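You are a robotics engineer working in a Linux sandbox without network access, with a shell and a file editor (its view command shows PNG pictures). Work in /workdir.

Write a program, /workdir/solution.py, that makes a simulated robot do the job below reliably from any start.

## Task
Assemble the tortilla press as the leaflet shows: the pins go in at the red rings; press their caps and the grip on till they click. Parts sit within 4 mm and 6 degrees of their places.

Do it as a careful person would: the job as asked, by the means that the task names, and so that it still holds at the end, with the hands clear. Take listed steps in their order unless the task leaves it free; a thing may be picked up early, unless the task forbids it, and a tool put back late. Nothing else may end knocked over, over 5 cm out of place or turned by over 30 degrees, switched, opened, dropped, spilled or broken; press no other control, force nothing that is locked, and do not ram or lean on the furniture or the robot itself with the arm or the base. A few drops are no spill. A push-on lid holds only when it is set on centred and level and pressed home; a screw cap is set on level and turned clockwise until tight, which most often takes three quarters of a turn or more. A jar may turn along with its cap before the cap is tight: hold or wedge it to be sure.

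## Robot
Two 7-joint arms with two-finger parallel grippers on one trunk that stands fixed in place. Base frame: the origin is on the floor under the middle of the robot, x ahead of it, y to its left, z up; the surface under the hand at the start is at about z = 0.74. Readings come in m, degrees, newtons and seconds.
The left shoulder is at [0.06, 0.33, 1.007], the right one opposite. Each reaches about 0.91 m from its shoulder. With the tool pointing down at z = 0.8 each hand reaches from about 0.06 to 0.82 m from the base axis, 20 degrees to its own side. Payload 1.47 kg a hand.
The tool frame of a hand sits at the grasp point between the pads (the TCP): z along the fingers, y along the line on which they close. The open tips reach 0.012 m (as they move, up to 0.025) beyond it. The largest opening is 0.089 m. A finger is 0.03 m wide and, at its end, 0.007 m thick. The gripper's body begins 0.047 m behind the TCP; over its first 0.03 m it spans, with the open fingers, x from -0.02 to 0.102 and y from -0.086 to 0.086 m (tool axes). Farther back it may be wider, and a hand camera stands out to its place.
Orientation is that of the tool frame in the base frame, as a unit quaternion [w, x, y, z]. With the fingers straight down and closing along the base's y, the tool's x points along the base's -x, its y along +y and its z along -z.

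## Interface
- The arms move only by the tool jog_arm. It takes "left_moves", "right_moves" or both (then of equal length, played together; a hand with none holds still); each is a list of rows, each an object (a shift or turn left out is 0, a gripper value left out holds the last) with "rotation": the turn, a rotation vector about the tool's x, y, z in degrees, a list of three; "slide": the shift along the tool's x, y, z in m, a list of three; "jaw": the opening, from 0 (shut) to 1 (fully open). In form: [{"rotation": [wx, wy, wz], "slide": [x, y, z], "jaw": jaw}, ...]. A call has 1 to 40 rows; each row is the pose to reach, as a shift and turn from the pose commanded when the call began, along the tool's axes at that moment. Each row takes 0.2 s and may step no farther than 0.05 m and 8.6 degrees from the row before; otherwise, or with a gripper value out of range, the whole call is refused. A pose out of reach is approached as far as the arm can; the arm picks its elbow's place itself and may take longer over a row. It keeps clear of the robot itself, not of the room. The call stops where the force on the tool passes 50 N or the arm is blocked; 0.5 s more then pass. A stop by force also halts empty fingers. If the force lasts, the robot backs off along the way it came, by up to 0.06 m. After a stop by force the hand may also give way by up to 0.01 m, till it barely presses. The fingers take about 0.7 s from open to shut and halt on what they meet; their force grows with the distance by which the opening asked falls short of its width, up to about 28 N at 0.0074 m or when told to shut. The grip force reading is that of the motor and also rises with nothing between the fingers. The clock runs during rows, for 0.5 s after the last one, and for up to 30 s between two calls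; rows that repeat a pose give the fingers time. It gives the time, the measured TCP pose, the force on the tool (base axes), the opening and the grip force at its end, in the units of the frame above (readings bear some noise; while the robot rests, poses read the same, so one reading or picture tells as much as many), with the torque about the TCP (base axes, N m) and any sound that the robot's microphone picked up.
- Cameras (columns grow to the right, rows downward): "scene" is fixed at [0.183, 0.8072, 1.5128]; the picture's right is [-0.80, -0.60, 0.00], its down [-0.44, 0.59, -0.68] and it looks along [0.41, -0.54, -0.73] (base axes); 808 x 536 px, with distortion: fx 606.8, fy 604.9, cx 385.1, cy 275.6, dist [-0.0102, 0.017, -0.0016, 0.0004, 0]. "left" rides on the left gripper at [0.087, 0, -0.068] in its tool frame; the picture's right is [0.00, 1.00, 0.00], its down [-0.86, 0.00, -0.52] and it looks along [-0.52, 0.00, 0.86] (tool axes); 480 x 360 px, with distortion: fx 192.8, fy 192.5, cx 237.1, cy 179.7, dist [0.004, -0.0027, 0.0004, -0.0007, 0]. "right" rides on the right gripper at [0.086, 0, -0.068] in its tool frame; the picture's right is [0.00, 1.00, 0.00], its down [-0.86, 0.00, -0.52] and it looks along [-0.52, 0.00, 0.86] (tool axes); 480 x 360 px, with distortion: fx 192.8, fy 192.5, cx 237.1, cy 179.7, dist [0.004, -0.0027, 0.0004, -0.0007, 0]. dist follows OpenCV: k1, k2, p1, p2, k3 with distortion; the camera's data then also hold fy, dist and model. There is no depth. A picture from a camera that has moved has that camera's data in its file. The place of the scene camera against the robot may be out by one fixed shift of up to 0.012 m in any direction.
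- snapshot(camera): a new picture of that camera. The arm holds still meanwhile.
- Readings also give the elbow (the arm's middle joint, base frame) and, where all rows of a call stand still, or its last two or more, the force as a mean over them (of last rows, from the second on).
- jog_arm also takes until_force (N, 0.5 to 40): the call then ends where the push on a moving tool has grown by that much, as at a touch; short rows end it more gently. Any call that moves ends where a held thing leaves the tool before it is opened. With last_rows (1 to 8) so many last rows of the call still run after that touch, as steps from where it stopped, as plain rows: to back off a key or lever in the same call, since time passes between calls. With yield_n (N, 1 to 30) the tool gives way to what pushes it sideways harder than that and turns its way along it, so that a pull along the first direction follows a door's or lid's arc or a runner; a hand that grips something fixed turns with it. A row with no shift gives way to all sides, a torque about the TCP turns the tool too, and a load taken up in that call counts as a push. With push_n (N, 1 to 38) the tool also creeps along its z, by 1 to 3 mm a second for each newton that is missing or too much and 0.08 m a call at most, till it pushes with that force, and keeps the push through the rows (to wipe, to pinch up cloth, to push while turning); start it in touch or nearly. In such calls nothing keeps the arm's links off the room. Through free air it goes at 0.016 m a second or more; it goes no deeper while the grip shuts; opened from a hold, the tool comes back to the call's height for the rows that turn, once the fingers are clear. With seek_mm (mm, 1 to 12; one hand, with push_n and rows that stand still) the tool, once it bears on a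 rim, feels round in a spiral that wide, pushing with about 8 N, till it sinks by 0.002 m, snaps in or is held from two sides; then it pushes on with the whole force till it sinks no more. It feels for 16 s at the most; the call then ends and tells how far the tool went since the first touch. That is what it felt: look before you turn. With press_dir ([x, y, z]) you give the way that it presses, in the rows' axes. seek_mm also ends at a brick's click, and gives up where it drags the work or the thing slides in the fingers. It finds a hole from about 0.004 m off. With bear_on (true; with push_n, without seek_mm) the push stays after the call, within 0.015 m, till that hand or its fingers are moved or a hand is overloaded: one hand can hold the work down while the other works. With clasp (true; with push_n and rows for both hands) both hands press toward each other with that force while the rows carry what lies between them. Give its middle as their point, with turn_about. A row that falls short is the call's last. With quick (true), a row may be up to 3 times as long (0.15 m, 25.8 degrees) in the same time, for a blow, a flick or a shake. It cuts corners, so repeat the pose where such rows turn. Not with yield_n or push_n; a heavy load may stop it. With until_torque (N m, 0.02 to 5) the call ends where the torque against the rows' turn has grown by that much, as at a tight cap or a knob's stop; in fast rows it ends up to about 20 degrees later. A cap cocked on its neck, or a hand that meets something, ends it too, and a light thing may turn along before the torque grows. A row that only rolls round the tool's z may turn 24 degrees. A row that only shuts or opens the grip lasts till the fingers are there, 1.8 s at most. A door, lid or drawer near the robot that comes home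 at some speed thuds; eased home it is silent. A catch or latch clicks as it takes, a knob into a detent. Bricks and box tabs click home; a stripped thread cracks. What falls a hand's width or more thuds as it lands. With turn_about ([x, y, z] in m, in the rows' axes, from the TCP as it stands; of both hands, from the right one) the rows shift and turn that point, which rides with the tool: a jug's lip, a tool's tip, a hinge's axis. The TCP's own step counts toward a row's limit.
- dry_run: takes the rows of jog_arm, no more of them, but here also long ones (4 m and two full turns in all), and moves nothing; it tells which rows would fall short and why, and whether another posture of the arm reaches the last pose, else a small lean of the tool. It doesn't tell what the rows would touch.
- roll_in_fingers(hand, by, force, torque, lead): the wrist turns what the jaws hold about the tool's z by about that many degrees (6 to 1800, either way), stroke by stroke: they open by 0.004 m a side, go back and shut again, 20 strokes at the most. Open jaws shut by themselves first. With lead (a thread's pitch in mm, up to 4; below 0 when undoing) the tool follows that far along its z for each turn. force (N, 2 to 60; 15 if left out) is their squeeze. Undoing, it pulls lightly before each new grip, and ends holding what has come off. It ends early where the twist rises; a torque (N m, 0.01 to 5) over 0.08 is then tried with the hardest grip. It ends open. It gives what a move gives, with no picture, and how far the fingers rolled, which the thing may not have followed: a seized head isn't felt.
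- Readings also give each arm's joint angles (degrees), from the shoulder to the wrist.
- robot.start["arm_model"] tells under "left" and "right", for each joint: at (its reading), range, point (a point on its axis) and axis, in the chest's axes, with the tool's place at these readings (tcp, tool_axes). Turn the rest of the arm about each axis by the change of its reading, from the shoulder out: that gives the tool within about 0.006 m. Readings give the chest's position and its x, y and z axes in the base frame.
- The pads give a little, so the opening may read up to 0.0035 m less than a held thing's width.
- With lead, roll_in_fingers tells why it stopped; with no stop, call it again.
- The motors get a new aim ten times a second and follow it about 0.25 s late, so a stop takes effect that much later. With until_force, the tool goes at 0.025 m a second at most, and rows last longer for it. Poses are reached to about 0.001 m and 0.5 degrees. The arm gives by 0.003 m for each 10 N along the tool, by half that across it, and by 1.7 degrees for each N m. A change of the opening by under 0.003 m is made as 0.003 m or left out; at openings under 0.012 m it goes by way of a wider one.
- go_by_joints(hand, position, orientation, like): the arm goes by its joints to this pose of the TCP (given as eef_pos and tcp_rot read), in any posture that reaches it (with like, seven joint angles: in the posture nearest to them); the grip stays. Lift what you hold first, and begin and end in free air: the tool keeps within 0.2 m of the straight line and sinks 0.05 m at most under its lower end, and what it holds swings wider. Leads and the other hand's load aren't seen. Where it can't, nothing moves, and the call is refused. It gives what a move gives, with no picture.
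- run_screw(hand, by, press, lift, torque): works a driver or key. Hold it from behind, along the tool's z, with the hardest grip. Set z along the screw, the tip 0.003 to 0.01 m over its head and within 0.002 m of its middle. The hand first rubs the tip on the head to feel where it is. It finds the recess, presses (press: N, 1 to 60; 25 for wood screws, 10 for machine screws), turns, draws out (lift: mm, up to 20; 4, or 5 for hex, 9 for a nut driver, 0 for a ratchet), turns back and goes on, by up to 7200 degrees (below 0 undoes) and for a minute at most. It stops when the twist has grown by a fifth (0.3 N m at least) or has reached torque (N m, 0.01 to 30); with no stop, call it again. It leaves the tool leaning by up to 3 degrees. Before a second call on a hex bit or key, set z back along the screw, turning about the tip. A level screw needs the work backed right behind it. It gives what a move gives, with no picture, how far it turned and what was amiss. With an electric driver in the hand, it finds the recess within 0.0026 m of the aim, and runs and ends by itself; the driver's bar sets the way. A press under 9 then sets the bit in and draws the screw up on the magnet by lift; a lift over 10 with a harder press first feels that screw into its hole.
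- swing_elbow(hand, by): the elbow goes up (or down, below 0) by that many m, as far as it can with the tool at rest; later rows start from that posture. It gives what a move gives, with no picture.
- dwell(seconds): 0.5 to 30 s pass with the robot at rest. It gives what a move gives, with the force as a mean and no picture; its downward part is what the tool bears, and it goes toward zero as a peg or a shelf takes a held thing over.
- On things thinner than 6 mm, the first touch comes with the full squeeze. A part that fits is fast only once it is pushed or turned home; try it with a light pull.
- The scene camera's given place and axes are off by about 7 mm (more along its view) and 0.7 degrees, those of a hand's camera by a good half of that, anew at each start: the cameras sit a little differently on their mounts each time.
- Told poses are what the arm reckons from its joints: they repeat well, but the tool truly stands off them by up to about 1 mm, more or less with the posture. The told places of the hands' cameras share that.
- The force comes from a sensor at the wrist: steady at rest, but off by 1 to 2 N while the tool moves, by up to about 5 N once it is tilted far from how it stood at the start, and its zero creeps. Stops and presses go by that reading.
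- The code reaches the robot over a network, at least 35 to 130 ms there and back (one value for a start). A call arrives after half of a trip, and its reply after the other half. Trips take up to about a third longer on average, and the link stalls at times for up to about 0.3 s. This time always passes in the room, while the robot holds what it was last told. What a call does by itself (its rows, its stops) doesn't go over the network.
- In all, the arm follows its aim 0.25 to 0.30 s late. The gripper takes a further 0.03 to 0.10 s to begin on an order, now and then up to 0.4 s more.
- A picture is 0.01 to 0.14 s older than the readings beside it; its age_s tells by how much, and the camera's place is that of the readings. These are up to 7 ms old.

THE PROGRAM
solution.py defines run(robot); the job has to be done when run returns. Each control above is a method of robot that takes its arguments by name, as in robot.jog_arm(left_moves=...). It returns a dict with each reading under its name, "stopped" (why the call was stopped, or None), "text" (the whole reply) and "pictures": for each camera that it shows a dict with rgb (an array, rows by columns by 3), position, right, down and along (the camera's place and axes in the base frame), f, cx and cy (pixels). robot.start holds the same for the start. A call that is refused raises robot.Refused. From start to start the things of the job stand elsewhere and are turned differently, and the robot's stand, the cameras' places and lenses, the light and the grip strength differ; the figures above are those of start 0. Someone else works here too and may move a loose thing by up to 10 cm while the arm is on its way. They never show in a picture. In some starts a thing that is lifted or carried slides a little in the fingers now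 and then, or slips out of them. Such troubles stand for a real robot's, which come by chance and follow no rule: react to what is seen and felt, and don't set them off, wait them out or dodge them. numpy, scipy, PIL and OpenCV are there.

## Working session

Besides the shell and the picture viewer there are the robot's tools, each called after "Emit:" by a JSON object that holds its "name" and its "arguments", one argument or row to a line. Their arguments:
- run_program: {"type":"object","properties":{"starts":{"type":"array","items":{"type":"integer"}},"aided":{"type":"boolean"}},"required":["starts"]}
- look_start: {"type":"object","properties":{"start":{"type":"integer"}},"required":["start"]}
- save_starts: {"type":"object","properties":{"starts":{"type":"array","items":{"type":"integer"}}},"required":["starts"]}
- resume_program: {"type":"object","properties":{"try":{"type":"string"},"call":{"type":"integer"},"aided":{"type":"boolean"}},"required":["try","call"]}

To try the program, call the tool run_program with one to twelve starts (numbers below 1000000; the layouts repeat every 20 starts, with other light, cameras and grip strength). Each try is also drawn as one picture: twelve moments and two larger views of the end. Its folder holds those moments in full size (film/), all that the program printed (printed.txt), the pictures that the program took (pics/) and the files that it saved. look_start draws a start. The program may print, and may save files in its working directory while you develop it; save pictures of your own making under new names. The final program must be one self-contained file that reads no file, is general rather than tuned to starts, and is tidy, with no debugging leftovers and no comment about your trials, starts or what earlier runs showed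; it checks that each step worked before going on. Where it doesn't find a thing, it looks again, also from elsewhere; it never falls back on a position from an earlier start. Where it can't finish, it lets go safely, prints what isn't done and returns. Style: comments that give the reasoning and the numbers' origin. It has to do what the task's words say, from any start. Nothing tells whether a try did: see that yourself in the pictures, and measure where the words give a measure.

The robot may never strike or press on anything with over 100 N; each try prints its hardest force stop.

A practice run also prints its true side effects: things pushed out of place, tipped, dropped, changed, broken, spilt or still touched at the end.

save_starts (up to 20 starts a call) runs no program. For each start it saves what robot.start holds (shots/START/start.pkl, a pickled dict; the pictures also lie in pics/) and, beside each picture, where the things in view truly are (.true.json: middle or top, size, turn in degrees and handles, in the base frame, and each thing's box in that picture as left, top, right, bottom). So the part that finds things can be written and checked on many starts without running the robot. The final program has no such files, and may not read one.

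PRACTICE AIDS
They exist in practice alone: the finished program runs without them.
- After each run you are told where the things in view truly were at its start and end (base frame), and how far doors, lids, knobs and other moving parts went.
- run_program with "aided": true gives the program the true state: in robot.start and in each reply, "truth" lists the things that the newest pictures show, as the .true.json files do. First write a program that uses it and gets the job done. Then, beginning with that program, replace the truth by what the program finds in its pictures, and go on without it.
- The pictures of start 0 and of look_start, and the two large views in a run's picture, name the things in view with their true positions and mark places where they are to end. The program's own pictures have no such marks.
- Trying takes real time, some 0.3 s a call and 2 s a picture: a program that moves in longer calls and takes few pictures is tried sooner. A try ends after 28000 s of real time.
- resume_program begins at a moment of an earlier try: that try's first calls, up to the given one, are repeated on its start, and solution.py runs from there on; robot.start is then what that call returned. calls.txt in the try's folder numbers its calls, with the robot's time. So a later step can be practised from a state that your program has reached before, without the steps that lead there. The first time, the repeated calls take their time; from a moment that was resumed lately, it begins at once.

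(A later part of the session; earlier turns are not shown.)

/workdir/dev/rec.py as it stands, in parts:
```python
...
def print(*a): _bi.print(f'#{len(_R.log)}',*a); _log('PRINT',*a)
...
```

View /workdir/tmp/a.png

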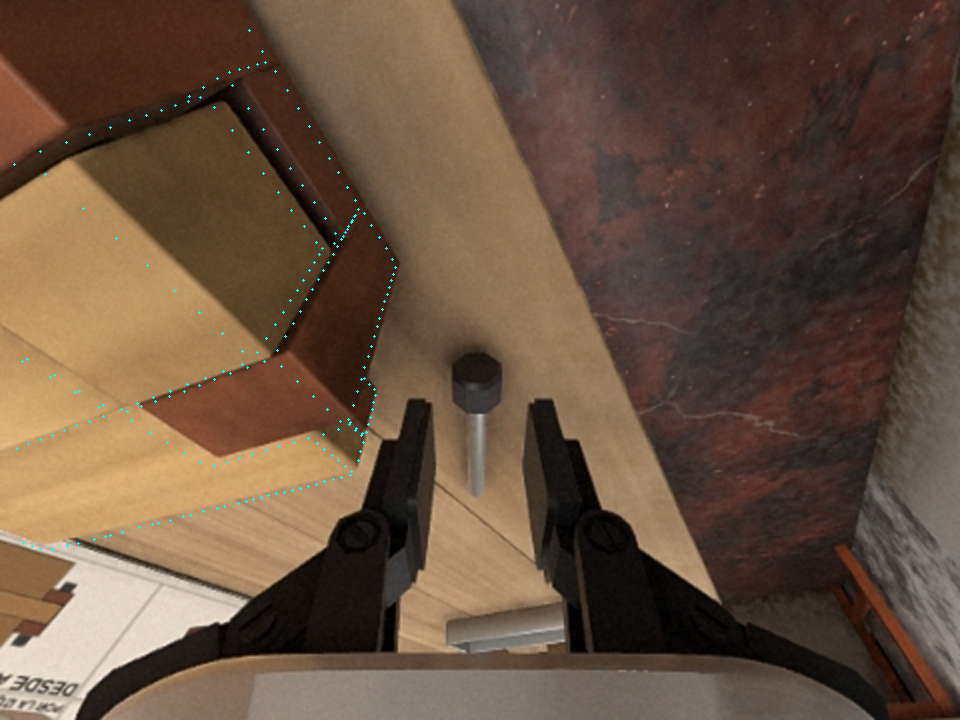

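Emit:
{"name": "run_program", "arguments": {
  "starts": [128,129,130,131,132,133,134,135,136,137,138,139]
}}

```text
start 128: the program ran to its end; ended at 797 s after 340 calls; force stops 0; side effects: none; picture: runs/040_start128/film.png
truly, at the start (base frame, m): press base middle [0.52, 0.132, 0.796], turned -178.0 degrees; press lid middle [0.538, 0.407, 0.763], turned -179.0 degrees; press lever middle [0.612, -0.051, 0.754], turned -94.0 degrees; hinge pin middle [0.422, -0.184, 0.76], turned -104.0 degrees; hinge pin middle [0.474, -0.197, 0.76], turned -104.0 degrees; lever grip middle [0.682, -0.136, 0.752], turned -107.0 degrees; end cap middle [0.596, -0.159, 0.751], turned 34.0 degrees; end cap middle [0.544, -0.206, 0.751], turned -21.0 degrees; pin rest middle [0.449, -0.186, 0.75], turned -104.0 degrees
truly, at the end (base frame, m): press base middle [0.52, 0.131, 0.796], turned -179.0 degrees; press lid middle [0.521, 0.111, 0.793], turned -178.0 degrees; press lever middle [0.52, 0.154, 0.831], turned -179.0 degrees; hinge pin middle [0.516, 0.249, 0.83], turned -89.0 degrees; hinge pin middle [0.522, 0.016, 0.794], turned 92.0 degrees; lever grip middle [0.522, 0.036, 0.831], turned -179.0 degrees; end cap middle [0.57, 0.25, 0.83], turned 91.0 degrees; end cap middle [0.576, 0.018, 0.794], turned -88.0 degrees; pressure knob middle [0.56, 0.695, 0.779], turned -90.0 degrees; brass wing nut middle [0.495, 0.685, 0.75], turned -90.0 degrees; drip pan middle [0.575, 0.605, 0.752], turned 0.0 degrees; lower bearing middle [0.435, 0.76, 0.753], turned -90.0 degrees; parts board middle [0.56, 0.755, 0.758], turned -90.0 degrees; upper bearing middle [0.497, 0.76, 0.775], turned -90.0 degrees; coil spring middle [0.56, 0.765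, 0.761], turned -90.0 degrees; lower bearing middle [0.435, 0.83, 0.753], turned -90.0 degrees
The press is assembled.

start 129: the program ran to its end; ended at 875 s after 374 calls; force stops 0; side effects: none; picture: runs/040_start129/film.png
truly, at the start (base frame, m): press base middle [0.599, 0.154, 0.796], turned -87.0 degrees; press lid middle [0.548, 0.435, 0.763], turned 154.0 degrees; press lever middle [0.528, 0.001, 0.754], turned -92.0 degrees; hinge pin middle [0.459, -0.168, 0.76], turned -80.0 degrees; hinge pin middle [0.512, -0.158, 0.76], turned -80.0 degrees; lever grip middle [0.642, -0.11, 0.752], turned -99.0 degrees; end cap middle [0.548, -0.054, 0.751], turned 33.0 degrees; end cap middle [0.657, -0.18, 0.751], turned 40.0 degrees; pin rest middle [0.485, -0.158, 0.75], turned -80.0 degrees; tortilla press leaflet middle [0.868, 0.366, 0.873], turned -89.0 degrees
truly, at the end (base frame, m): press base middle [0.597, 0.158, 0.796], turned -88.0 degrees; press lid middle [0.617, 0.16, 0.793], turned -88.0 degrees; press lever middle [0.573, 0.157, 0.831], turned -89.0 degrees; hinge pin middle [0.713, 0.16, 0.794], turned -179.0 degrees; hinge pin middle [0.48, 0.152, 0.83], turned -89.0 degrees; lever grip middle [0.691, 0.16, 0.831], turned -89.0 degrees; end cap middle [0.478, 0.207, 0.83], turned -179.0 degrees; end cap middle [0.712, 0.214, 0.794], turned -179.0 degrees; brass wing nut middle [0.435, 0.735, 0.75], turned -90.0 degrees; drip pan middle [0.575, 0.655, 0.752], turned 0.0 degrees; pressure knob middle [0.56, 0.745, 0.779], turned -90.0 degrees; brass wing nut middle [0.495, 0.735, 0.75], turned -90.0 degrees; lower bearing middle [0.435, 0.81, 0.753], turned -90.0 degrees; parts board middle [0.56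, 0.805, 0.758], turned -90.0 degrees; upper bearing middle [0.497, 0.81, 0.775], turned -90.0 degrees; coil spring middle [0.56, 0.815, 0.761], turned -90.0 degrees
lid: the lid has moved
The press is assembled.

start 130: the program ran to its end; ended at 890 s after 400 calls; force stops 0; side effects: none; picture: runs/040_start130/film.png
truly, at the start (base frame, m): press base middle [0.611, 0.138, 0.796], turned -91.0 degrees; press lid middle [0.616, 0.41, 0.763], turned 130.0 degrees; press lever middle [0.636, -0.062, 0.754], turned -87.0 degrees; hinge pin middle [0.47, -0.19, 0.76], turned -103.0 degrees; hinge pin middle [0.522, -0.202, 0.76], turned -103.0 degrees; lever grip middle [0.597, -0.128, 0.752], turned -95.0 degrees; end cap middle [0.68, -0.166, 0.751], turned -3.0 degrees; end cap middle [0.781, -0.158, 0.751], turned 4.0 degrees; pin rest middle [0.497, -0.191, 0.75], turned -103.0 degrees
truly, at the end (base frame, m): press base middle [0.611, 0.145, 0.796], turned -89.0 degrees; press lid middle [0.631, 0.146, 0.793], turned -90.0 degrees; press lever middle [0.589, 0.146, 0.831], turned -90.0 degrees; hinge pin middle [0.495, 0.143, 0.83], turned -90.0 degrees; lever grip middle [0.708, 0.147, 0.831], turned -90.0 degrees; end cap middle [0.726, 0.2, 0.794], turned -180.0 degrees; end cap middle [0.495, 0.197, 0.83], turned -180.0 degrees; brass wing nut middle [0.435, 0.685, 0.75], turned -90.0 degrees; pressure knob middle [0.56, 0.695, 0.779], turned -90.0 degrees; brass wing nut middle [0.495, 0.685, 0.75], turned -90.0 degrees; drip pan middle [0.575, 0.605, 0.752], turned 0.0 degrees; lower bearing middle [0.435, 0.76, 0.753], turned -90.0 degrees; parts board middle [0.56, 0.755, 0.758], turned -90.0 degrees; upper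 bearing middle [0.497, 0.76, 0.775], turned -90.0 degrees; coil spring middle [0.56, 0.765, 0.761], turned -90.0 degrees; lower bearing middle [0.435, 0.83, 0.753], turned -90.0 degrees
The press is assembled.

start 131: the program ran to its end; ended at 1023 s after 474 calls; force stops 0; side effects: none; picture: runs/040_start131/film.png
truly, at the start (base frame, m): press base middle [0.604, 0.168, 0.796], turned -83.0 degrees; press lid middle [0.581, 0.457, 0.763], turned 83.0 degrees; press lever middle [0.548, 0.002, 0.754], turned -98.0 degrees; hinge pin middle [0.468, -0.185, 0.76], turned -57.0 degrees; hinge pin middle [0.514, -0.156, 0.76], turned -57.0 degrees; lever grip middle [0.743, -0.078, 0.752], turned -56.0 degrees; end cap middle [0.642, -0.074, 0.751], turned 49.0 degrees; end cap middle [0.597, -0.178, 0.751], turned 9.0 degrees; pin rest middle [0.488, -0.166, 0.75], turned -57.0 degrees
truly, at the end (base frame, m): press base middle [0.615, 0.169, 0.796], turned -82.0 degrees; press lid middle [0.634, 0.173, 0.793], turned -81.0 degrees; press lever middle [0.592, 0.166, 0.831], turned -81.0 degrees; hinge pin middle [0.729, 0.184, 0.794], turned -172.0 degrees; hinge pin middle [0.5, 0.15, 0.83], turned -83.0 degrees; lever grip middle [0.71, 0.184, 0.831], turned -81.0 degrees; end cap middle [0.492, 0.203, 0.83], turned 8.0 degrees; brass wing nut middle [0.435, 0.735, 0.75], turned -90.0 degrees; drip pan middle [0.575, 0.655, 0.752], turned 0.0 degrees; pressure knob middle [0.56, 0.745, 0.779], turned -90.0 degrees; brass wing nut middle [0.495, 0.735, 0.75], turned -90.0 degrees; lower bearing middle [0.435, 0.81, 0.753], turned -90.0 degrees; parts board middle [0.56, 0.805, 0.758], turned -90.0 degrees; upper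 bearing middle [0.497, 0.81, 0.775], turned -90.0 degrees; coil spring middle [0.56, 0.815, 0.761], turned -90.0 degrees; crank handle middle [0.675, 0.751, 0.752], turned 148.0 degrees
The press is assembled.

start 132: the program ran to its end; ended at 865 s after 377 calls; force stops 0; side effects: none; picture: runs/040_start132/film.png
truly, at the start (base frame, m): press base middle [0.594, 0.098, 0.796], turned -91.0 degrees; press lid middle [0.618, 0.39, 0.763], turned 133.0 degrees; press lever middle [0.674, -0.066, 0.754], turned -90.0 degrees; hinge pin middle [0.531, -0.214, 0.76], turned -95.0 degrees; hinge pin middle [0.584, -0.218, 0.76], turned -95.0 degrees; lever grip middle [0.844, -0.078, 0.752], turned -80.0 degrees; end cap middle [0.697, -0.245, 0.751], turned -16.0 degrees; end cap middle [0.699, -0.116, 0.751], turned -19.0 degrees; pin rest middle [0.558, -0.211, 0.75], turned -95.0 degrees
truly, at the end (base frame, m): press base middle [0.594, 0.099, 0.796], turned -90.0 degrees; press lid middle [0.614, 0.099, 0.793], turned -90.0 degrees; press lever middle [0.572, 0.1, 0.831], turned -90.0 degrees; hinge pin middle [0.477, 0.098, 0.83], turned -2.0 degrees; hinge pin middle [0.711, 0.097, 0.794], turned -91.0 degrees; lever grip middle [0.69, 0.1, 0.831], turned -90.0 degrees; end cap middle [0.477, 0.153, 0.83], turned 179.0 degrees; end cap middle [0.711, 0.151, 0.794], turned 180.0 degrees; pressure knob middle [0.61, 0.695, 0.779], turned -90.0 degrees; drip pan middle [0.625, 0.605, 0.752], turned 0.0 degrees; parts board middle [0.61, 0.755, 0.758], turned -90.0 degrees; pin rest middle [0.558, -0.211, 0.75], turned -95.0 degrees; crank handle middle [0.725, 0.701, 0.752], turned 148.0 degrees
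The press is assembled.

start 133: the program ran to its end; ended at 830 s after 368 calls; force stops 0; side effects: none; picture: runs/040_start133/film.png
truly, at the start (base frame, m): press base middle [0.63, 0.172, 0.796], turned -105.0 degrees; press lid middle [0.559, 0.465, 0.763], turned 38.0 degrees; press lever middle [0.675, -0.009, 0.754], turned -85.0 degrees; hinge pin middle [0.475, -0.101, 0.76], turned -103.0 degrees; hinge pin middle [0.528, -0.113, 0.76], turned -103.0 degrees; lever grip middle [0.694, -0.084, 0.752], turned -118.0 degrees; end cap middle [0.634, -0.14, 0.751], turned -18.0 degrees; end cap middle [0.597, -0.075, 0.751], turned 14.0 degrees; pin rest middle [0.503, -0.102, 0.75], turned -103.0 degrees
truly, at the end (base frame, m): press base middle [0.63, 0.172, 0.796], turned -104.0 degrees; press lid middle [0.65, 0.167, 0.793], turned -105.0 degrees; press lever middle [0.607, 0.178, 0.831], turned -105.0 degrees; hinge pin middle [0.516, 0.2, 0.83], turned -106.0 degrees; hinge pin middle [0.743, 0.142, 0.794], turned -105.0 degrees; lever grip middle [0.721, 0.149, 0.831], turned -105.0 degrees; end cap middle [0.529, 0.253, 0.83], turned 166.0 degrees; end cap middle [0.756, 0.195, 0.794], turned 165.0 degrees; brass wing nut middle [0.485, 0.735, 0.75], turned -90.0 degrees; brass wing nut middle [0.545, 0.735, 0.75], turned -90.0 degrees; drip pan middle [0.625, 0.655, 0.752], turned 0.0 degrees; pressure knob middle [0.61, 0.745, 0.779], turned -90.0 degrees; lower bearing middle [0.485, 0.81, 0.753], turned -90.0 degrees; upper bearing middle [0.547, 0.81, 0.775], turned -90.0 degrees; parts board middle [0.61, 0.805, 0.758], turned -90.0 degrees; coil spring middle [0.61, 0.815, 0.761], turned -90.0 degrees
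lid: the lid has moved
The press is assembled.

start 134: the program ran to its end; ended at 893 s after 374 calls; force stops 0; side effects: none; picture: runs/040_start134/film.png
truly, at the start (base frame, m): press base middle [0.616, 0.18, 0.796], turned 84.0 degrees; press lid middle [0.596, 0.444, 0.763], turned -94.0 degrees; press lever middle [0.727, 0.01, 0.754], turned -86.0 degrees; hinge pin middle [0.494, -0.093, 0.76], turned -95.0 degrees; hinge pin middle [0.548, -0.097, 0.76], turned -95.0 degrees; lever grip middle [0.702, -0.069, 0.752], turned -105.0 degrees; end cap middle [0.624, -0.061, 0.751], turned 19.0 degrees; end cap middle [0.633, -0.2, 0.751], turned 19.0 degrees; pin rest middle [0.521, -0.09, 0.75], turned -95.0 degrees
truly, at the end (base frame, m): press base middle [0.617, 0.179, 0.796], turned 85.0 degrees; press lid middle [0.597, 0.181, 0.793], turned 85.0 degrees; press lever middle [0.638, 0.176, 0.831], turned 85.0 degrees; hinge pin middle [0.732, 0.17, 0.83], turned 175.0 degrees; hinge pin middle [0.502, 0.192, 0.794], turned -6.0 degrees; lever grip middle [0.52, 0.187, 0.831], turned 85.0 degrees; end cap middle [0.727, 0.115, 0.83], turned 175.0 degrees; end cap middle [0.497, 0.138, 0.794], turned 175.0 degrees; brass wing nut middle [0.485, 0.735, 0.75], turned -90.0 degrees; brass wing nut middle [0.545, 0.735, 0.75], turned -90.0 degrees; drip pan middle [0.625, 0.655, 0.752], turned 0.0 degrees; pressure knob middle [0.61, 0.745, 0.779], turned -90.0 degrees; lower bearing middle [0.485, 0.81, 0.753], turned -90.0 degrees; upper bearing middle [0.547, 0.81, 0.775], turned -90.0 degrees; parts board middle [0.61, 0.805, 0.758], turned -90.0 degrees; lower bearing middle [0.485, 0.88, 0.753], turned -90.0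 degrees
The press is assembled.

start 135: the program ran to its end; ended at 826 s after 353 calls; force stops 0; side effects: none; picture: runs/040_start135/film.png
truly, at the start (base frame, m): press base middle [0.612, 0.175, 0.796], turned -77.0 degrees; press lid middle [0.595, 0.473, 0.763], turned 99.0 degrees; press lever middle [0.719, 0.009, 0.754], turned -93.0 degrees; hinge pin middle [0.462, -0.098, 0.76], turned -126.0 degrees; hinge pin middle [0.506, -0.13, 0.76], turned -126.0 degrees; lever grip middle [0.625, -0.093, 0.752], turned -65.0 degrees; end cap middle [0.602, -0.156, 0.751], turned 10.0 degrees; end cap middle [0.775, -0.142, 0.751], turned -19.0 degrees; pin rest middle [0.487, -0.11, 0.75], turned -126.0 degrees
truly, at the end (base frame, m): press base middle [0.613, 0.176, 0.796], turned -77.0 degrees; press lid middle [0.632, 0.181, 0.793], turned -77.0 degrees; press lever middle [0.59, 0.171, 0.831], turned -77.0 degrees; hinge pin middle [0.499, 0.148, 0.83], turned -78.0 degrees; lever grip middle [0.706, 0.198, 0.831], turned -77.0 degrees; end cap middle [0.487, 0.202, 0.83], turned -168.0 degrees; end cap middle [0.713, 0.253, 0.794], turned -167.0 degrees; brass wing nut middle [0.435, 0.735, 0.75], turned -90.0 degrees; drip pan middle [0.575, 0.655, 0.752], turned 0.0 degrees; pressure knob middle [0.56, 0.745, 0.779], turned -90.0 degrees; brass wing nut middle [0.495, 0.735, 0.75], turned -90.0 degrees; lower bearing middle [0.435, 0.81, 0.753], turned -90.0 degrees; parts board middle [0.56, 0.805, 0.758], turned -90.0 degrees; upper bearing middle [0.497, 0.81, 0.775], turned -90.0 degrees; coil spring middle [0.56, 0.815, 0.761], turned -90.0 degrees; crank handle middle [0.675, 0.751, 0.752], turned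 148.0 degrees
The press is assembled.

start 136: the program ran to its end; ended at 830 s after 362 calls; force stops 0; side effects: none; picture: runs/040_start136/film.png
truly, at the start (base frame, m): press base middle [0.601, 0.182, 0.796], turned -93.0 degrees; press lid middle [0.527, 0.45, 0.763], turned -11.0 degrees; press lever middle [0.637, -0.016, 0.754], turned -87.0 degrees; hinge pin middle [0.431, -0.151, 0.76], turned -67.0 degrees; hinge pin middle [0.48, -0.129, 0.76], turned -67.0 degrees; lever grip middle [0.747, -0.085, 0.752], turned -114.0 degrees; end cap middle [0.61, -0.092, 0.751], turned 28.0 degrees; end cap middle [0.549, -0.188, 0.751], turned 3.0 degrees; pin rest middle [0.453, -0.135, 0.75], turned -67.0 degrees
truly, at the end (base frame, m): press base middle [0.603, 0.182, 0.796], turned -92.0 degrees; press lid middle [0.623, 0.181, 0.793], turned -93.0 degrees; press lever middle [0.581, 0.183, 0.831], turned -92.0 degrees; hinge pin middle [0.486, 0.185, 0.83], turned -4.0 degrees; lever grip middle [0.699, 0.178, 0.831], turned -92.0 degrees; end cap middle [0.489, 0.24, 0.83], turned 177.0 degrees; end cap middle [0.72, 0.23, 0.794], turned 177.0 degrees; brass wing nut middle [0.435, 0.735, 0.75], turned -90.0 degrees; drip pan middle [0.575, 0.655, 0.752], turned 0.0 degrees; pressure knob middle [0.56, 0.745, 0.779], turned -90.0 degrees; brass wing nut middle [0.495, 0.735, 0.75], turned -90.0 degrees; lower bearing middle [0.435, 0.81, 0.753], turned -90.0 degrees; parts board middle [0.56, 0.805, 0.758], turned -90.0 degrees; upper bearing middle [0.497, 0.81, 0.775], turned -90.0 degrees; coil spring middle [0.56, 0.815, 0.761], turned -90.0 degrees; crank handle middle [0.675, 0.751, 0.752], turned 148.0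 degrees
The press is assembled.

start 137: the program ran to its end; ended at 915 s after 410 calls; force stops 0; side effects: none; picture: runs/040_start137/film.png
truly, at the start (base frame, m): press base middle [0.659, 0.172, 0.796], turned -86.0 degrees; press lid middle [0.604, 0.44, 0.763], turned -132.0 degrees; press lever middle [0.635, 0.016, 0.754], turned -87.0 degrees; hinge pin middle [0.527, -0.109, 0.76], turned -112.0 degrees; hinge pin middle [0.577, -0.129, 0.76], turned -112.0 degrees; lever grip middle [0.818, -0.035, 0.752], turned -86.0 degrees; end cap middle [0.662, -0.054, 0.751], turned 10.0 degrees; end cap middle [0.669, -0.166, 0.751], turned 34.0 degrees; pin rest middle [0.553, -0.115, 0.75], turned -112.0 degrees
truly, at the end (base frame, m): press base middle [0.63, 0.175, 0.796], turned -83.0 degrees; press lid middle [0.65, 0.178, 0.793], turned -83.0 degrees; press lever middle [0.608, 0.173, 0.831], turned -83.0 degrees; hinge pin middle [0.515, 0.159, 0.83], turned -119.0 degrees; hinge pin middle [0.745, 0.188, 0.794], turned -173.0 degrees; lever grip middle [0.726, 0.188, 0.831], turned -83.0 degrees; end cap middle [0.508, 0.213, 0.83], turned -173.0 degrees; end cap middle [0.739, 0.242, 0.794], turned -173.0 degrees; brass wing nut middle [0.485, 0.735, 0.75], turned -90.0 degrees; brass wing nut middle [0.545, 0.735, 0.75], turned -90.0 degrees; drip pan middle [0.625, 0.655, 0.752], turned 0.0 degrees; pressure knob middle [0.61, 0.745, 0.779], turned -90.0 degrees; lower bearing middle [0.485, 0.81, 0.753], turned -90.0 degrees; upper bearing middle [0.547, 0.81, 0.775], turned -90.0 degrees; parts board middle [0.61, 0.805, 0.758], turned -90.0 degrees; coil spring middle [0.61, 0.815, 0.761], turned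 -90.0 degrees
The press is assembled.

start 138: the program ran to its end; ended at 958 s after 399 calls; force stops 0; side effects: none; picture: runs/040_start138/film.png
truly, at the start (base frame, m): press base middle [0.631, 0.155, 0.796], turned -94.0 degrees; press lid middle [0.618, 0.438, 0.763], turned -1.0 degrees; press lever middle [0.634, -0.012, 0.754], turned -97.0 degrees; hinge pin middle [0.519, -0.131, 0.76], turned -115.0 degrees; hinge pin middle [0.568, -0.154, 0.76], turned -115.0 degrees; lever grip middle [0.829, 0.045, 0.752], turned -64.0 degrees; end cap middle [0.638, -0.129, 0.751], turned -25.0 degrees; end cap middle [0.663, -0.183, 0.751], turned 12.0 degrees; pin rest middle [0.546, -0.138, 0.75], turned -115.0 degrees
truly, at the end (base frame, m): press base middle [0.633, 0.155, 0.796], turned -94.0 degrees; press lid middle [0.654, 0.155, 0.793], turned -94.0 degrees; press lever middle [0.611, 0.157, 0.831], turned -94.0 degrees; hinge pin middle [0.517, 0.162, 0.83], turned -6.0 degrees; hinge pin middle [0.749, 0.146, 0.794], turned 175.0 degrees; lever grip middle [0.73, 0.149, 0.831], turned -94.0 degrees; end cap middle [0.521, 0.216, 0.83], turned 174.0 degrees; end cap middle [0.753, 0.2, 0.794], turned 175.0 degrees; brass wing nut middle [0.485, 0.735, 0.75], turned -90.0 degrees; brass wing nut middle [0.545, 0.735, 0.75], turned -90.0 degrees; drip pan middle [0.625, 0.655, 0.752], turned 0.0 degrees; pressure knob middle [0.61, 0.745, 0.779], turned -90.0 degrees; lower bearing middle [0.485, 0.81, 0.753], turned -90.0 degrees; upper bearing middle [0.547, 0.81, 0.775], turned -90.0 degrees; parts board middle [0.61, 0.805, 0.758], turned -90.0 degrees; lower bearing middle [0.485, 0.88, 0.753], turned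 -90.0 degrees
lever: the lever is not where it was
The press is assembled.

start 139: the program ran to its end; ended at 938 s after 418 calls; force stops 0; side effects: none; picture: runs/040_start139/film.png
truly, at the start (base frame, m): press base middle [0.66, 0.096, 0.796], turned -91.0 degrees; press lid middle [0.606, 0.394, 0.763], turned -59.0 degrees; press lever middle [0.649, -0.045, 0.754], turned -92.0 degrees; hinge pin middle [0.533, -0.151, 0.76], turned -84.0 degrees; hinge pin middle [0.586, -0.145, 0.76], turned -84.0 degrees; lever grip middle [0.673, -0.139, 0.752], turned -77.0 degrees; end cap middle [0.621, -0.251, 0.751], turned 42.0 degrees; end cap middle [0.571, -0.238, 0.751], turned 26.0 degrees; pin rest middle [0.559, -0.143, 0.75], turned -84.0 degrees
truly, at the end (base frame, m): press base middle [0.662, 0.097, 0.796], turned -91.0 degrees; press lid middle [0.682, 0.097, 0.793], turned -91.0 degrees; press lever middle [0.637, 0.098, 0.831], turned -91.0 degrees; hinge pin middle [0.778, 0.094, 0.794], turned 179.0 degrees; hinge pin middle [0.544, 0.097, 0.83], turned -92.0 degrees; lever grip middle [0.756, 0.096, 0.831], turned -91.0 degrees; end cap middle [0.545, 0.152, 0.83], turned 0.0 degrees; end cap middle [0.779, 0.148, 0.794], turned 179.0 degrees; brass wing nut middle [0.485, 0.685, 0.75], turned -90.0 degrees; brass wing nut middle [0.545, 0.685, 0.75], turned -90.0 degrees; pressure knob middle [0.61, 0.695, 0.779], turned -90.0 degrees; drip pan middle [0.625, 0.605, 0.752], turned 0.0 degrees; lower bearing middle [0.485, 0.76, 0.753], turned -90.0 degrees; upper bearing middle [0.547, 0.76, 0.775], turned -90.0 degrees; parts board middle [0.61, 0.755, 0.758], turned -90.0 degrees; coil spring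 middle [0.61, 0.765, 0.761], turned -90.0 degrees
The press is assembled.
```

```bash
cd /workdir && python - <<'E'
import numpy as np
D={
128:("0.52 0.131 -179",[("lid",.521,.111,.793),("lever",.52,.154,.831),("pin",.516,.249,.83),("pin",.522,.016,.794),("grip",.522,.036,.831),("cap",.57,.25,.83),("cap",.576,.018,.794)]),
129:("0.597 0.158 -88",[("lid",.617,.16,.793),("lever",.573,.157,.831),("pin",.713,.16,.794),("pin",.48,.152,.83),("grip",.691,.16,.831),("cap",.478,.207,.83),("cap",.712,.214,.794)]),
130:("0.611 0.145 -89",[("lid",.631,.146,.793),("lever",.589,.146,.831),("pin",.495,.143,.83),("grip",.708,.147,.831),("cap",.726,.2,.794),("cap",.495,.197,.83)]),
131:("0.615 0.169 -82",[("lid",.634,.173,.793),("lever",.592,.166,.831),("pin",.729,.184,.794),("pin",.5,.15,.83),("grip",.71,.184,.831),("cap",.492,.203,.83)]),
132:("0.594 0.099 -90",[("lid",.614,.099,.793),("lever",.572,.1,.831),("pin",.477,.098,.83),("pin",.711,.097,.794),("grip",.69,.1,.831),("cap",.477,.153,.83),("cap",.711,.151,.794)]),
133:("0.63 0.172 -104",[("lid",.65,.167,.793),("lever",.607,.178,.831),("pin",.516,.2,.83),("pin",.743,.142,.794),("grip",.721,.149,.831),("cap",.529,.253,.83),("cap",.756,.195,.794)]),
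134:("0.617 0.179 85",[("lid",.597,.181,.793),("lever",.638,.176,.831),("pin",.732,.17,.83),("pin",.502,.192,.794),("grip",.52,.187,.831),("cap",.727,.115,.83),("cap",.497,.138,.794)]),
135:("0.613 0.176 -77",[("lid",.632,.181,.793),("lever",.59,.171,.831),("pin",.499,.148,.83),("grip",.706,.198,.831),("cap",.487,.202,.83),("cap",.713,.253,.794)]),
136:("0.603 0.182 -92",[("lid",.623,.181,.793),("lever",.581,.183,.831),("pin",.486,.185,.83),("grip",.699,.178,.831),("cap",.489,.24,.83),("cap",.72,.23,.794)]),
137:("0.63 0.175 -83",[("lid",.65,.178,.793),("lever",.608,.173,.831),("pin",.515,.159,.83),("pin",.745,.188,.794),("grip",.726,.188,.831),("cap",.508,.213,.83),("cap",.739,.242,.794)]),
138:("0.633 0.155 -94",[("lid",.654,.155,.793),("lever",.611,.157,.831),("pin",.517,.162,.83),("pin",.749,.146,.794),("grip",.73,.149,.831),("cap",.521,.216,.83),("cap",.753,.2,.794)]),
139:("0.662 0.097 -91",[("lid",.682,.097,.793),("lever",.637,.098,.831),("pin",.778,.094,.794),("pin",.544,.097,.83),("grip",.756,.096,.831),("cap",.545,.152,.83),("cap",.779,.148,.794)]),
}
for s,(b,ps) in D.items():
    x,y,a=map(float,b.split()); c,sn=np.cos(np.radians(a)),np.sin(np.radians(a))
    print(s,' '.join(f"{p[0]}({1e3*(c*(p[1]-x)+sn*(p[2]-y)):.0f},{1e3*(-sn*(p[1]-x)+c*(p[2]-y)):.0f},{1e3*p[3]:.0f})" for p in ps))
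import cv2,glob
ims=[]
for s in range(128,140):
    f=sorted(glob.glob(f'runs/040_start{s}/pics/*.png'))[-1]
    im=cv2.imread(f); cv2.putText(im,f'{s} {f.split("/")[-1]}',(4,16),0,0.55,(0,255,0),2); ims.append(im)
cv2.imwrite('tmp/a.png',np.vstack([np.hstack(ims[k:k+4]) for k in range(0,12,4)]))
E
```

```text
128 lid(-1,20,793) lever(-0,-23,831) pin(2,-118,830) pin(0,115,794) grip(-0,95,831) cap(-52,-118,830) cap(-54,114,794)
129 lid(-1,20,793) lever(0,-24,831) pin(2,116,794) pin(2,-117,830) grip(1,94,831) cap(-53,-117,830) cap(-52,117,794)
130 lid(-1,20,793) lever(-1,-22,831) pin(-0,-116,830) grip(-0,97,831) cap(-53,116,794) cap(-54,-115,830)
131 lid(-1,19,793) lever(-0,-23,831) pin(1,115,794) pin(3,-117,830) grip(-2,96,831) cap(-51,-117,830)
132 lid(0,20,793) lever(-1,-22,831) pin(1,-117,830) pin(2,117,794) grip(-1,96,831) cap(-54,-117,830) cap(-52,117,794)
133 lid(0,21,793) lever(-0,-24,831) pin(0,-117,830) pin(2,117,794) grip(0,94,831) cap(-54,-118,830) cap(-53,117,794)
134 lid(0,20,793) lever(-1,-21,831) pin(1,-115,830) pin(3,116,794) grip(-0,97,831) cap(-54,-115,830) cap(-51,116,794)
135 lid(-1,20,793) lever(-0,-24,831) pin(2,-117,830) grip(-1,96,831) cap(-54,-117,830) cap(-53,115,794)
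136 lid(0,20,793) lever(-0,-22,831) pin(1,-117,830) grip(1,96,831) cap(-54,-116,830) cap(-52,115,794)
137 lid(-1,20,793) lever(-1,-22,831) pin(2,-116,830) pin(1,116,794) grip(-1,97,831) cap(-53,-116,830) cap(-53,116,794)
138 lid(-1,21,793) lever(-0,-22,831) pin(1,-116,830) pin(1,116,794) grip(-1,97,831) cap(-53,-116,830) cap(-53,117,794)
139 lid(-0,20,793) lever(-1,-25,831) pin(1,116,794) pin(2,-118,830) grip(-1,94,831) cap(-53,-118,830) cap(-53,116,794)
```

View /workdir/tmp/a.png

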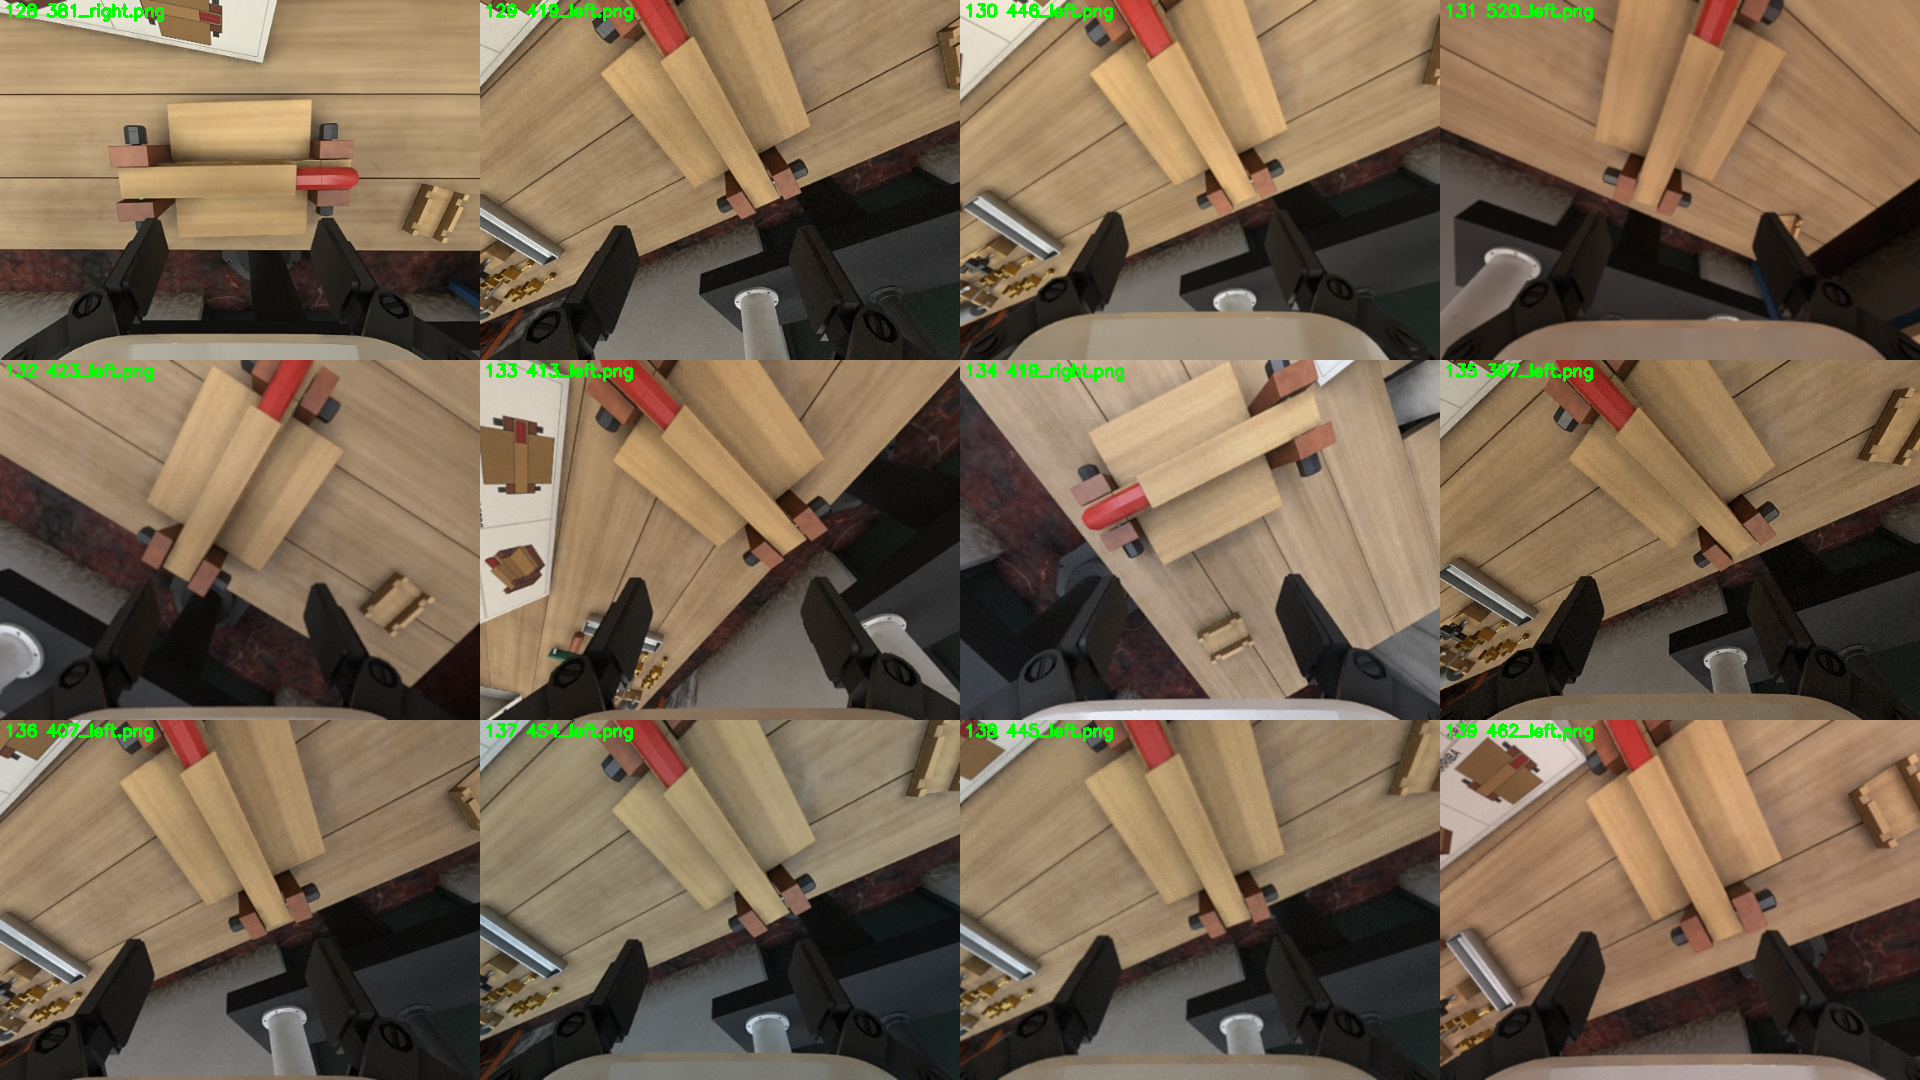

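```bash
cd /workdir && python - <<'E'
import cv2,glob,numpy as np
fs=sorted(glob.glob('runs/040_start131/pics/*.png'))[-6:]
ims=[]
for f in fs:
    im=cv2.imread(f); cv2.putText(im,f.split("/")[-1],(4,16),0,0.55,(0,255,0),2); ims.append(im)
cv2.imwrite('tmp/a.png',np.vstack([np.hstack(ims[k:k+3]) for k in range(0,6,3)]))
E
```

```text
(no output)
```

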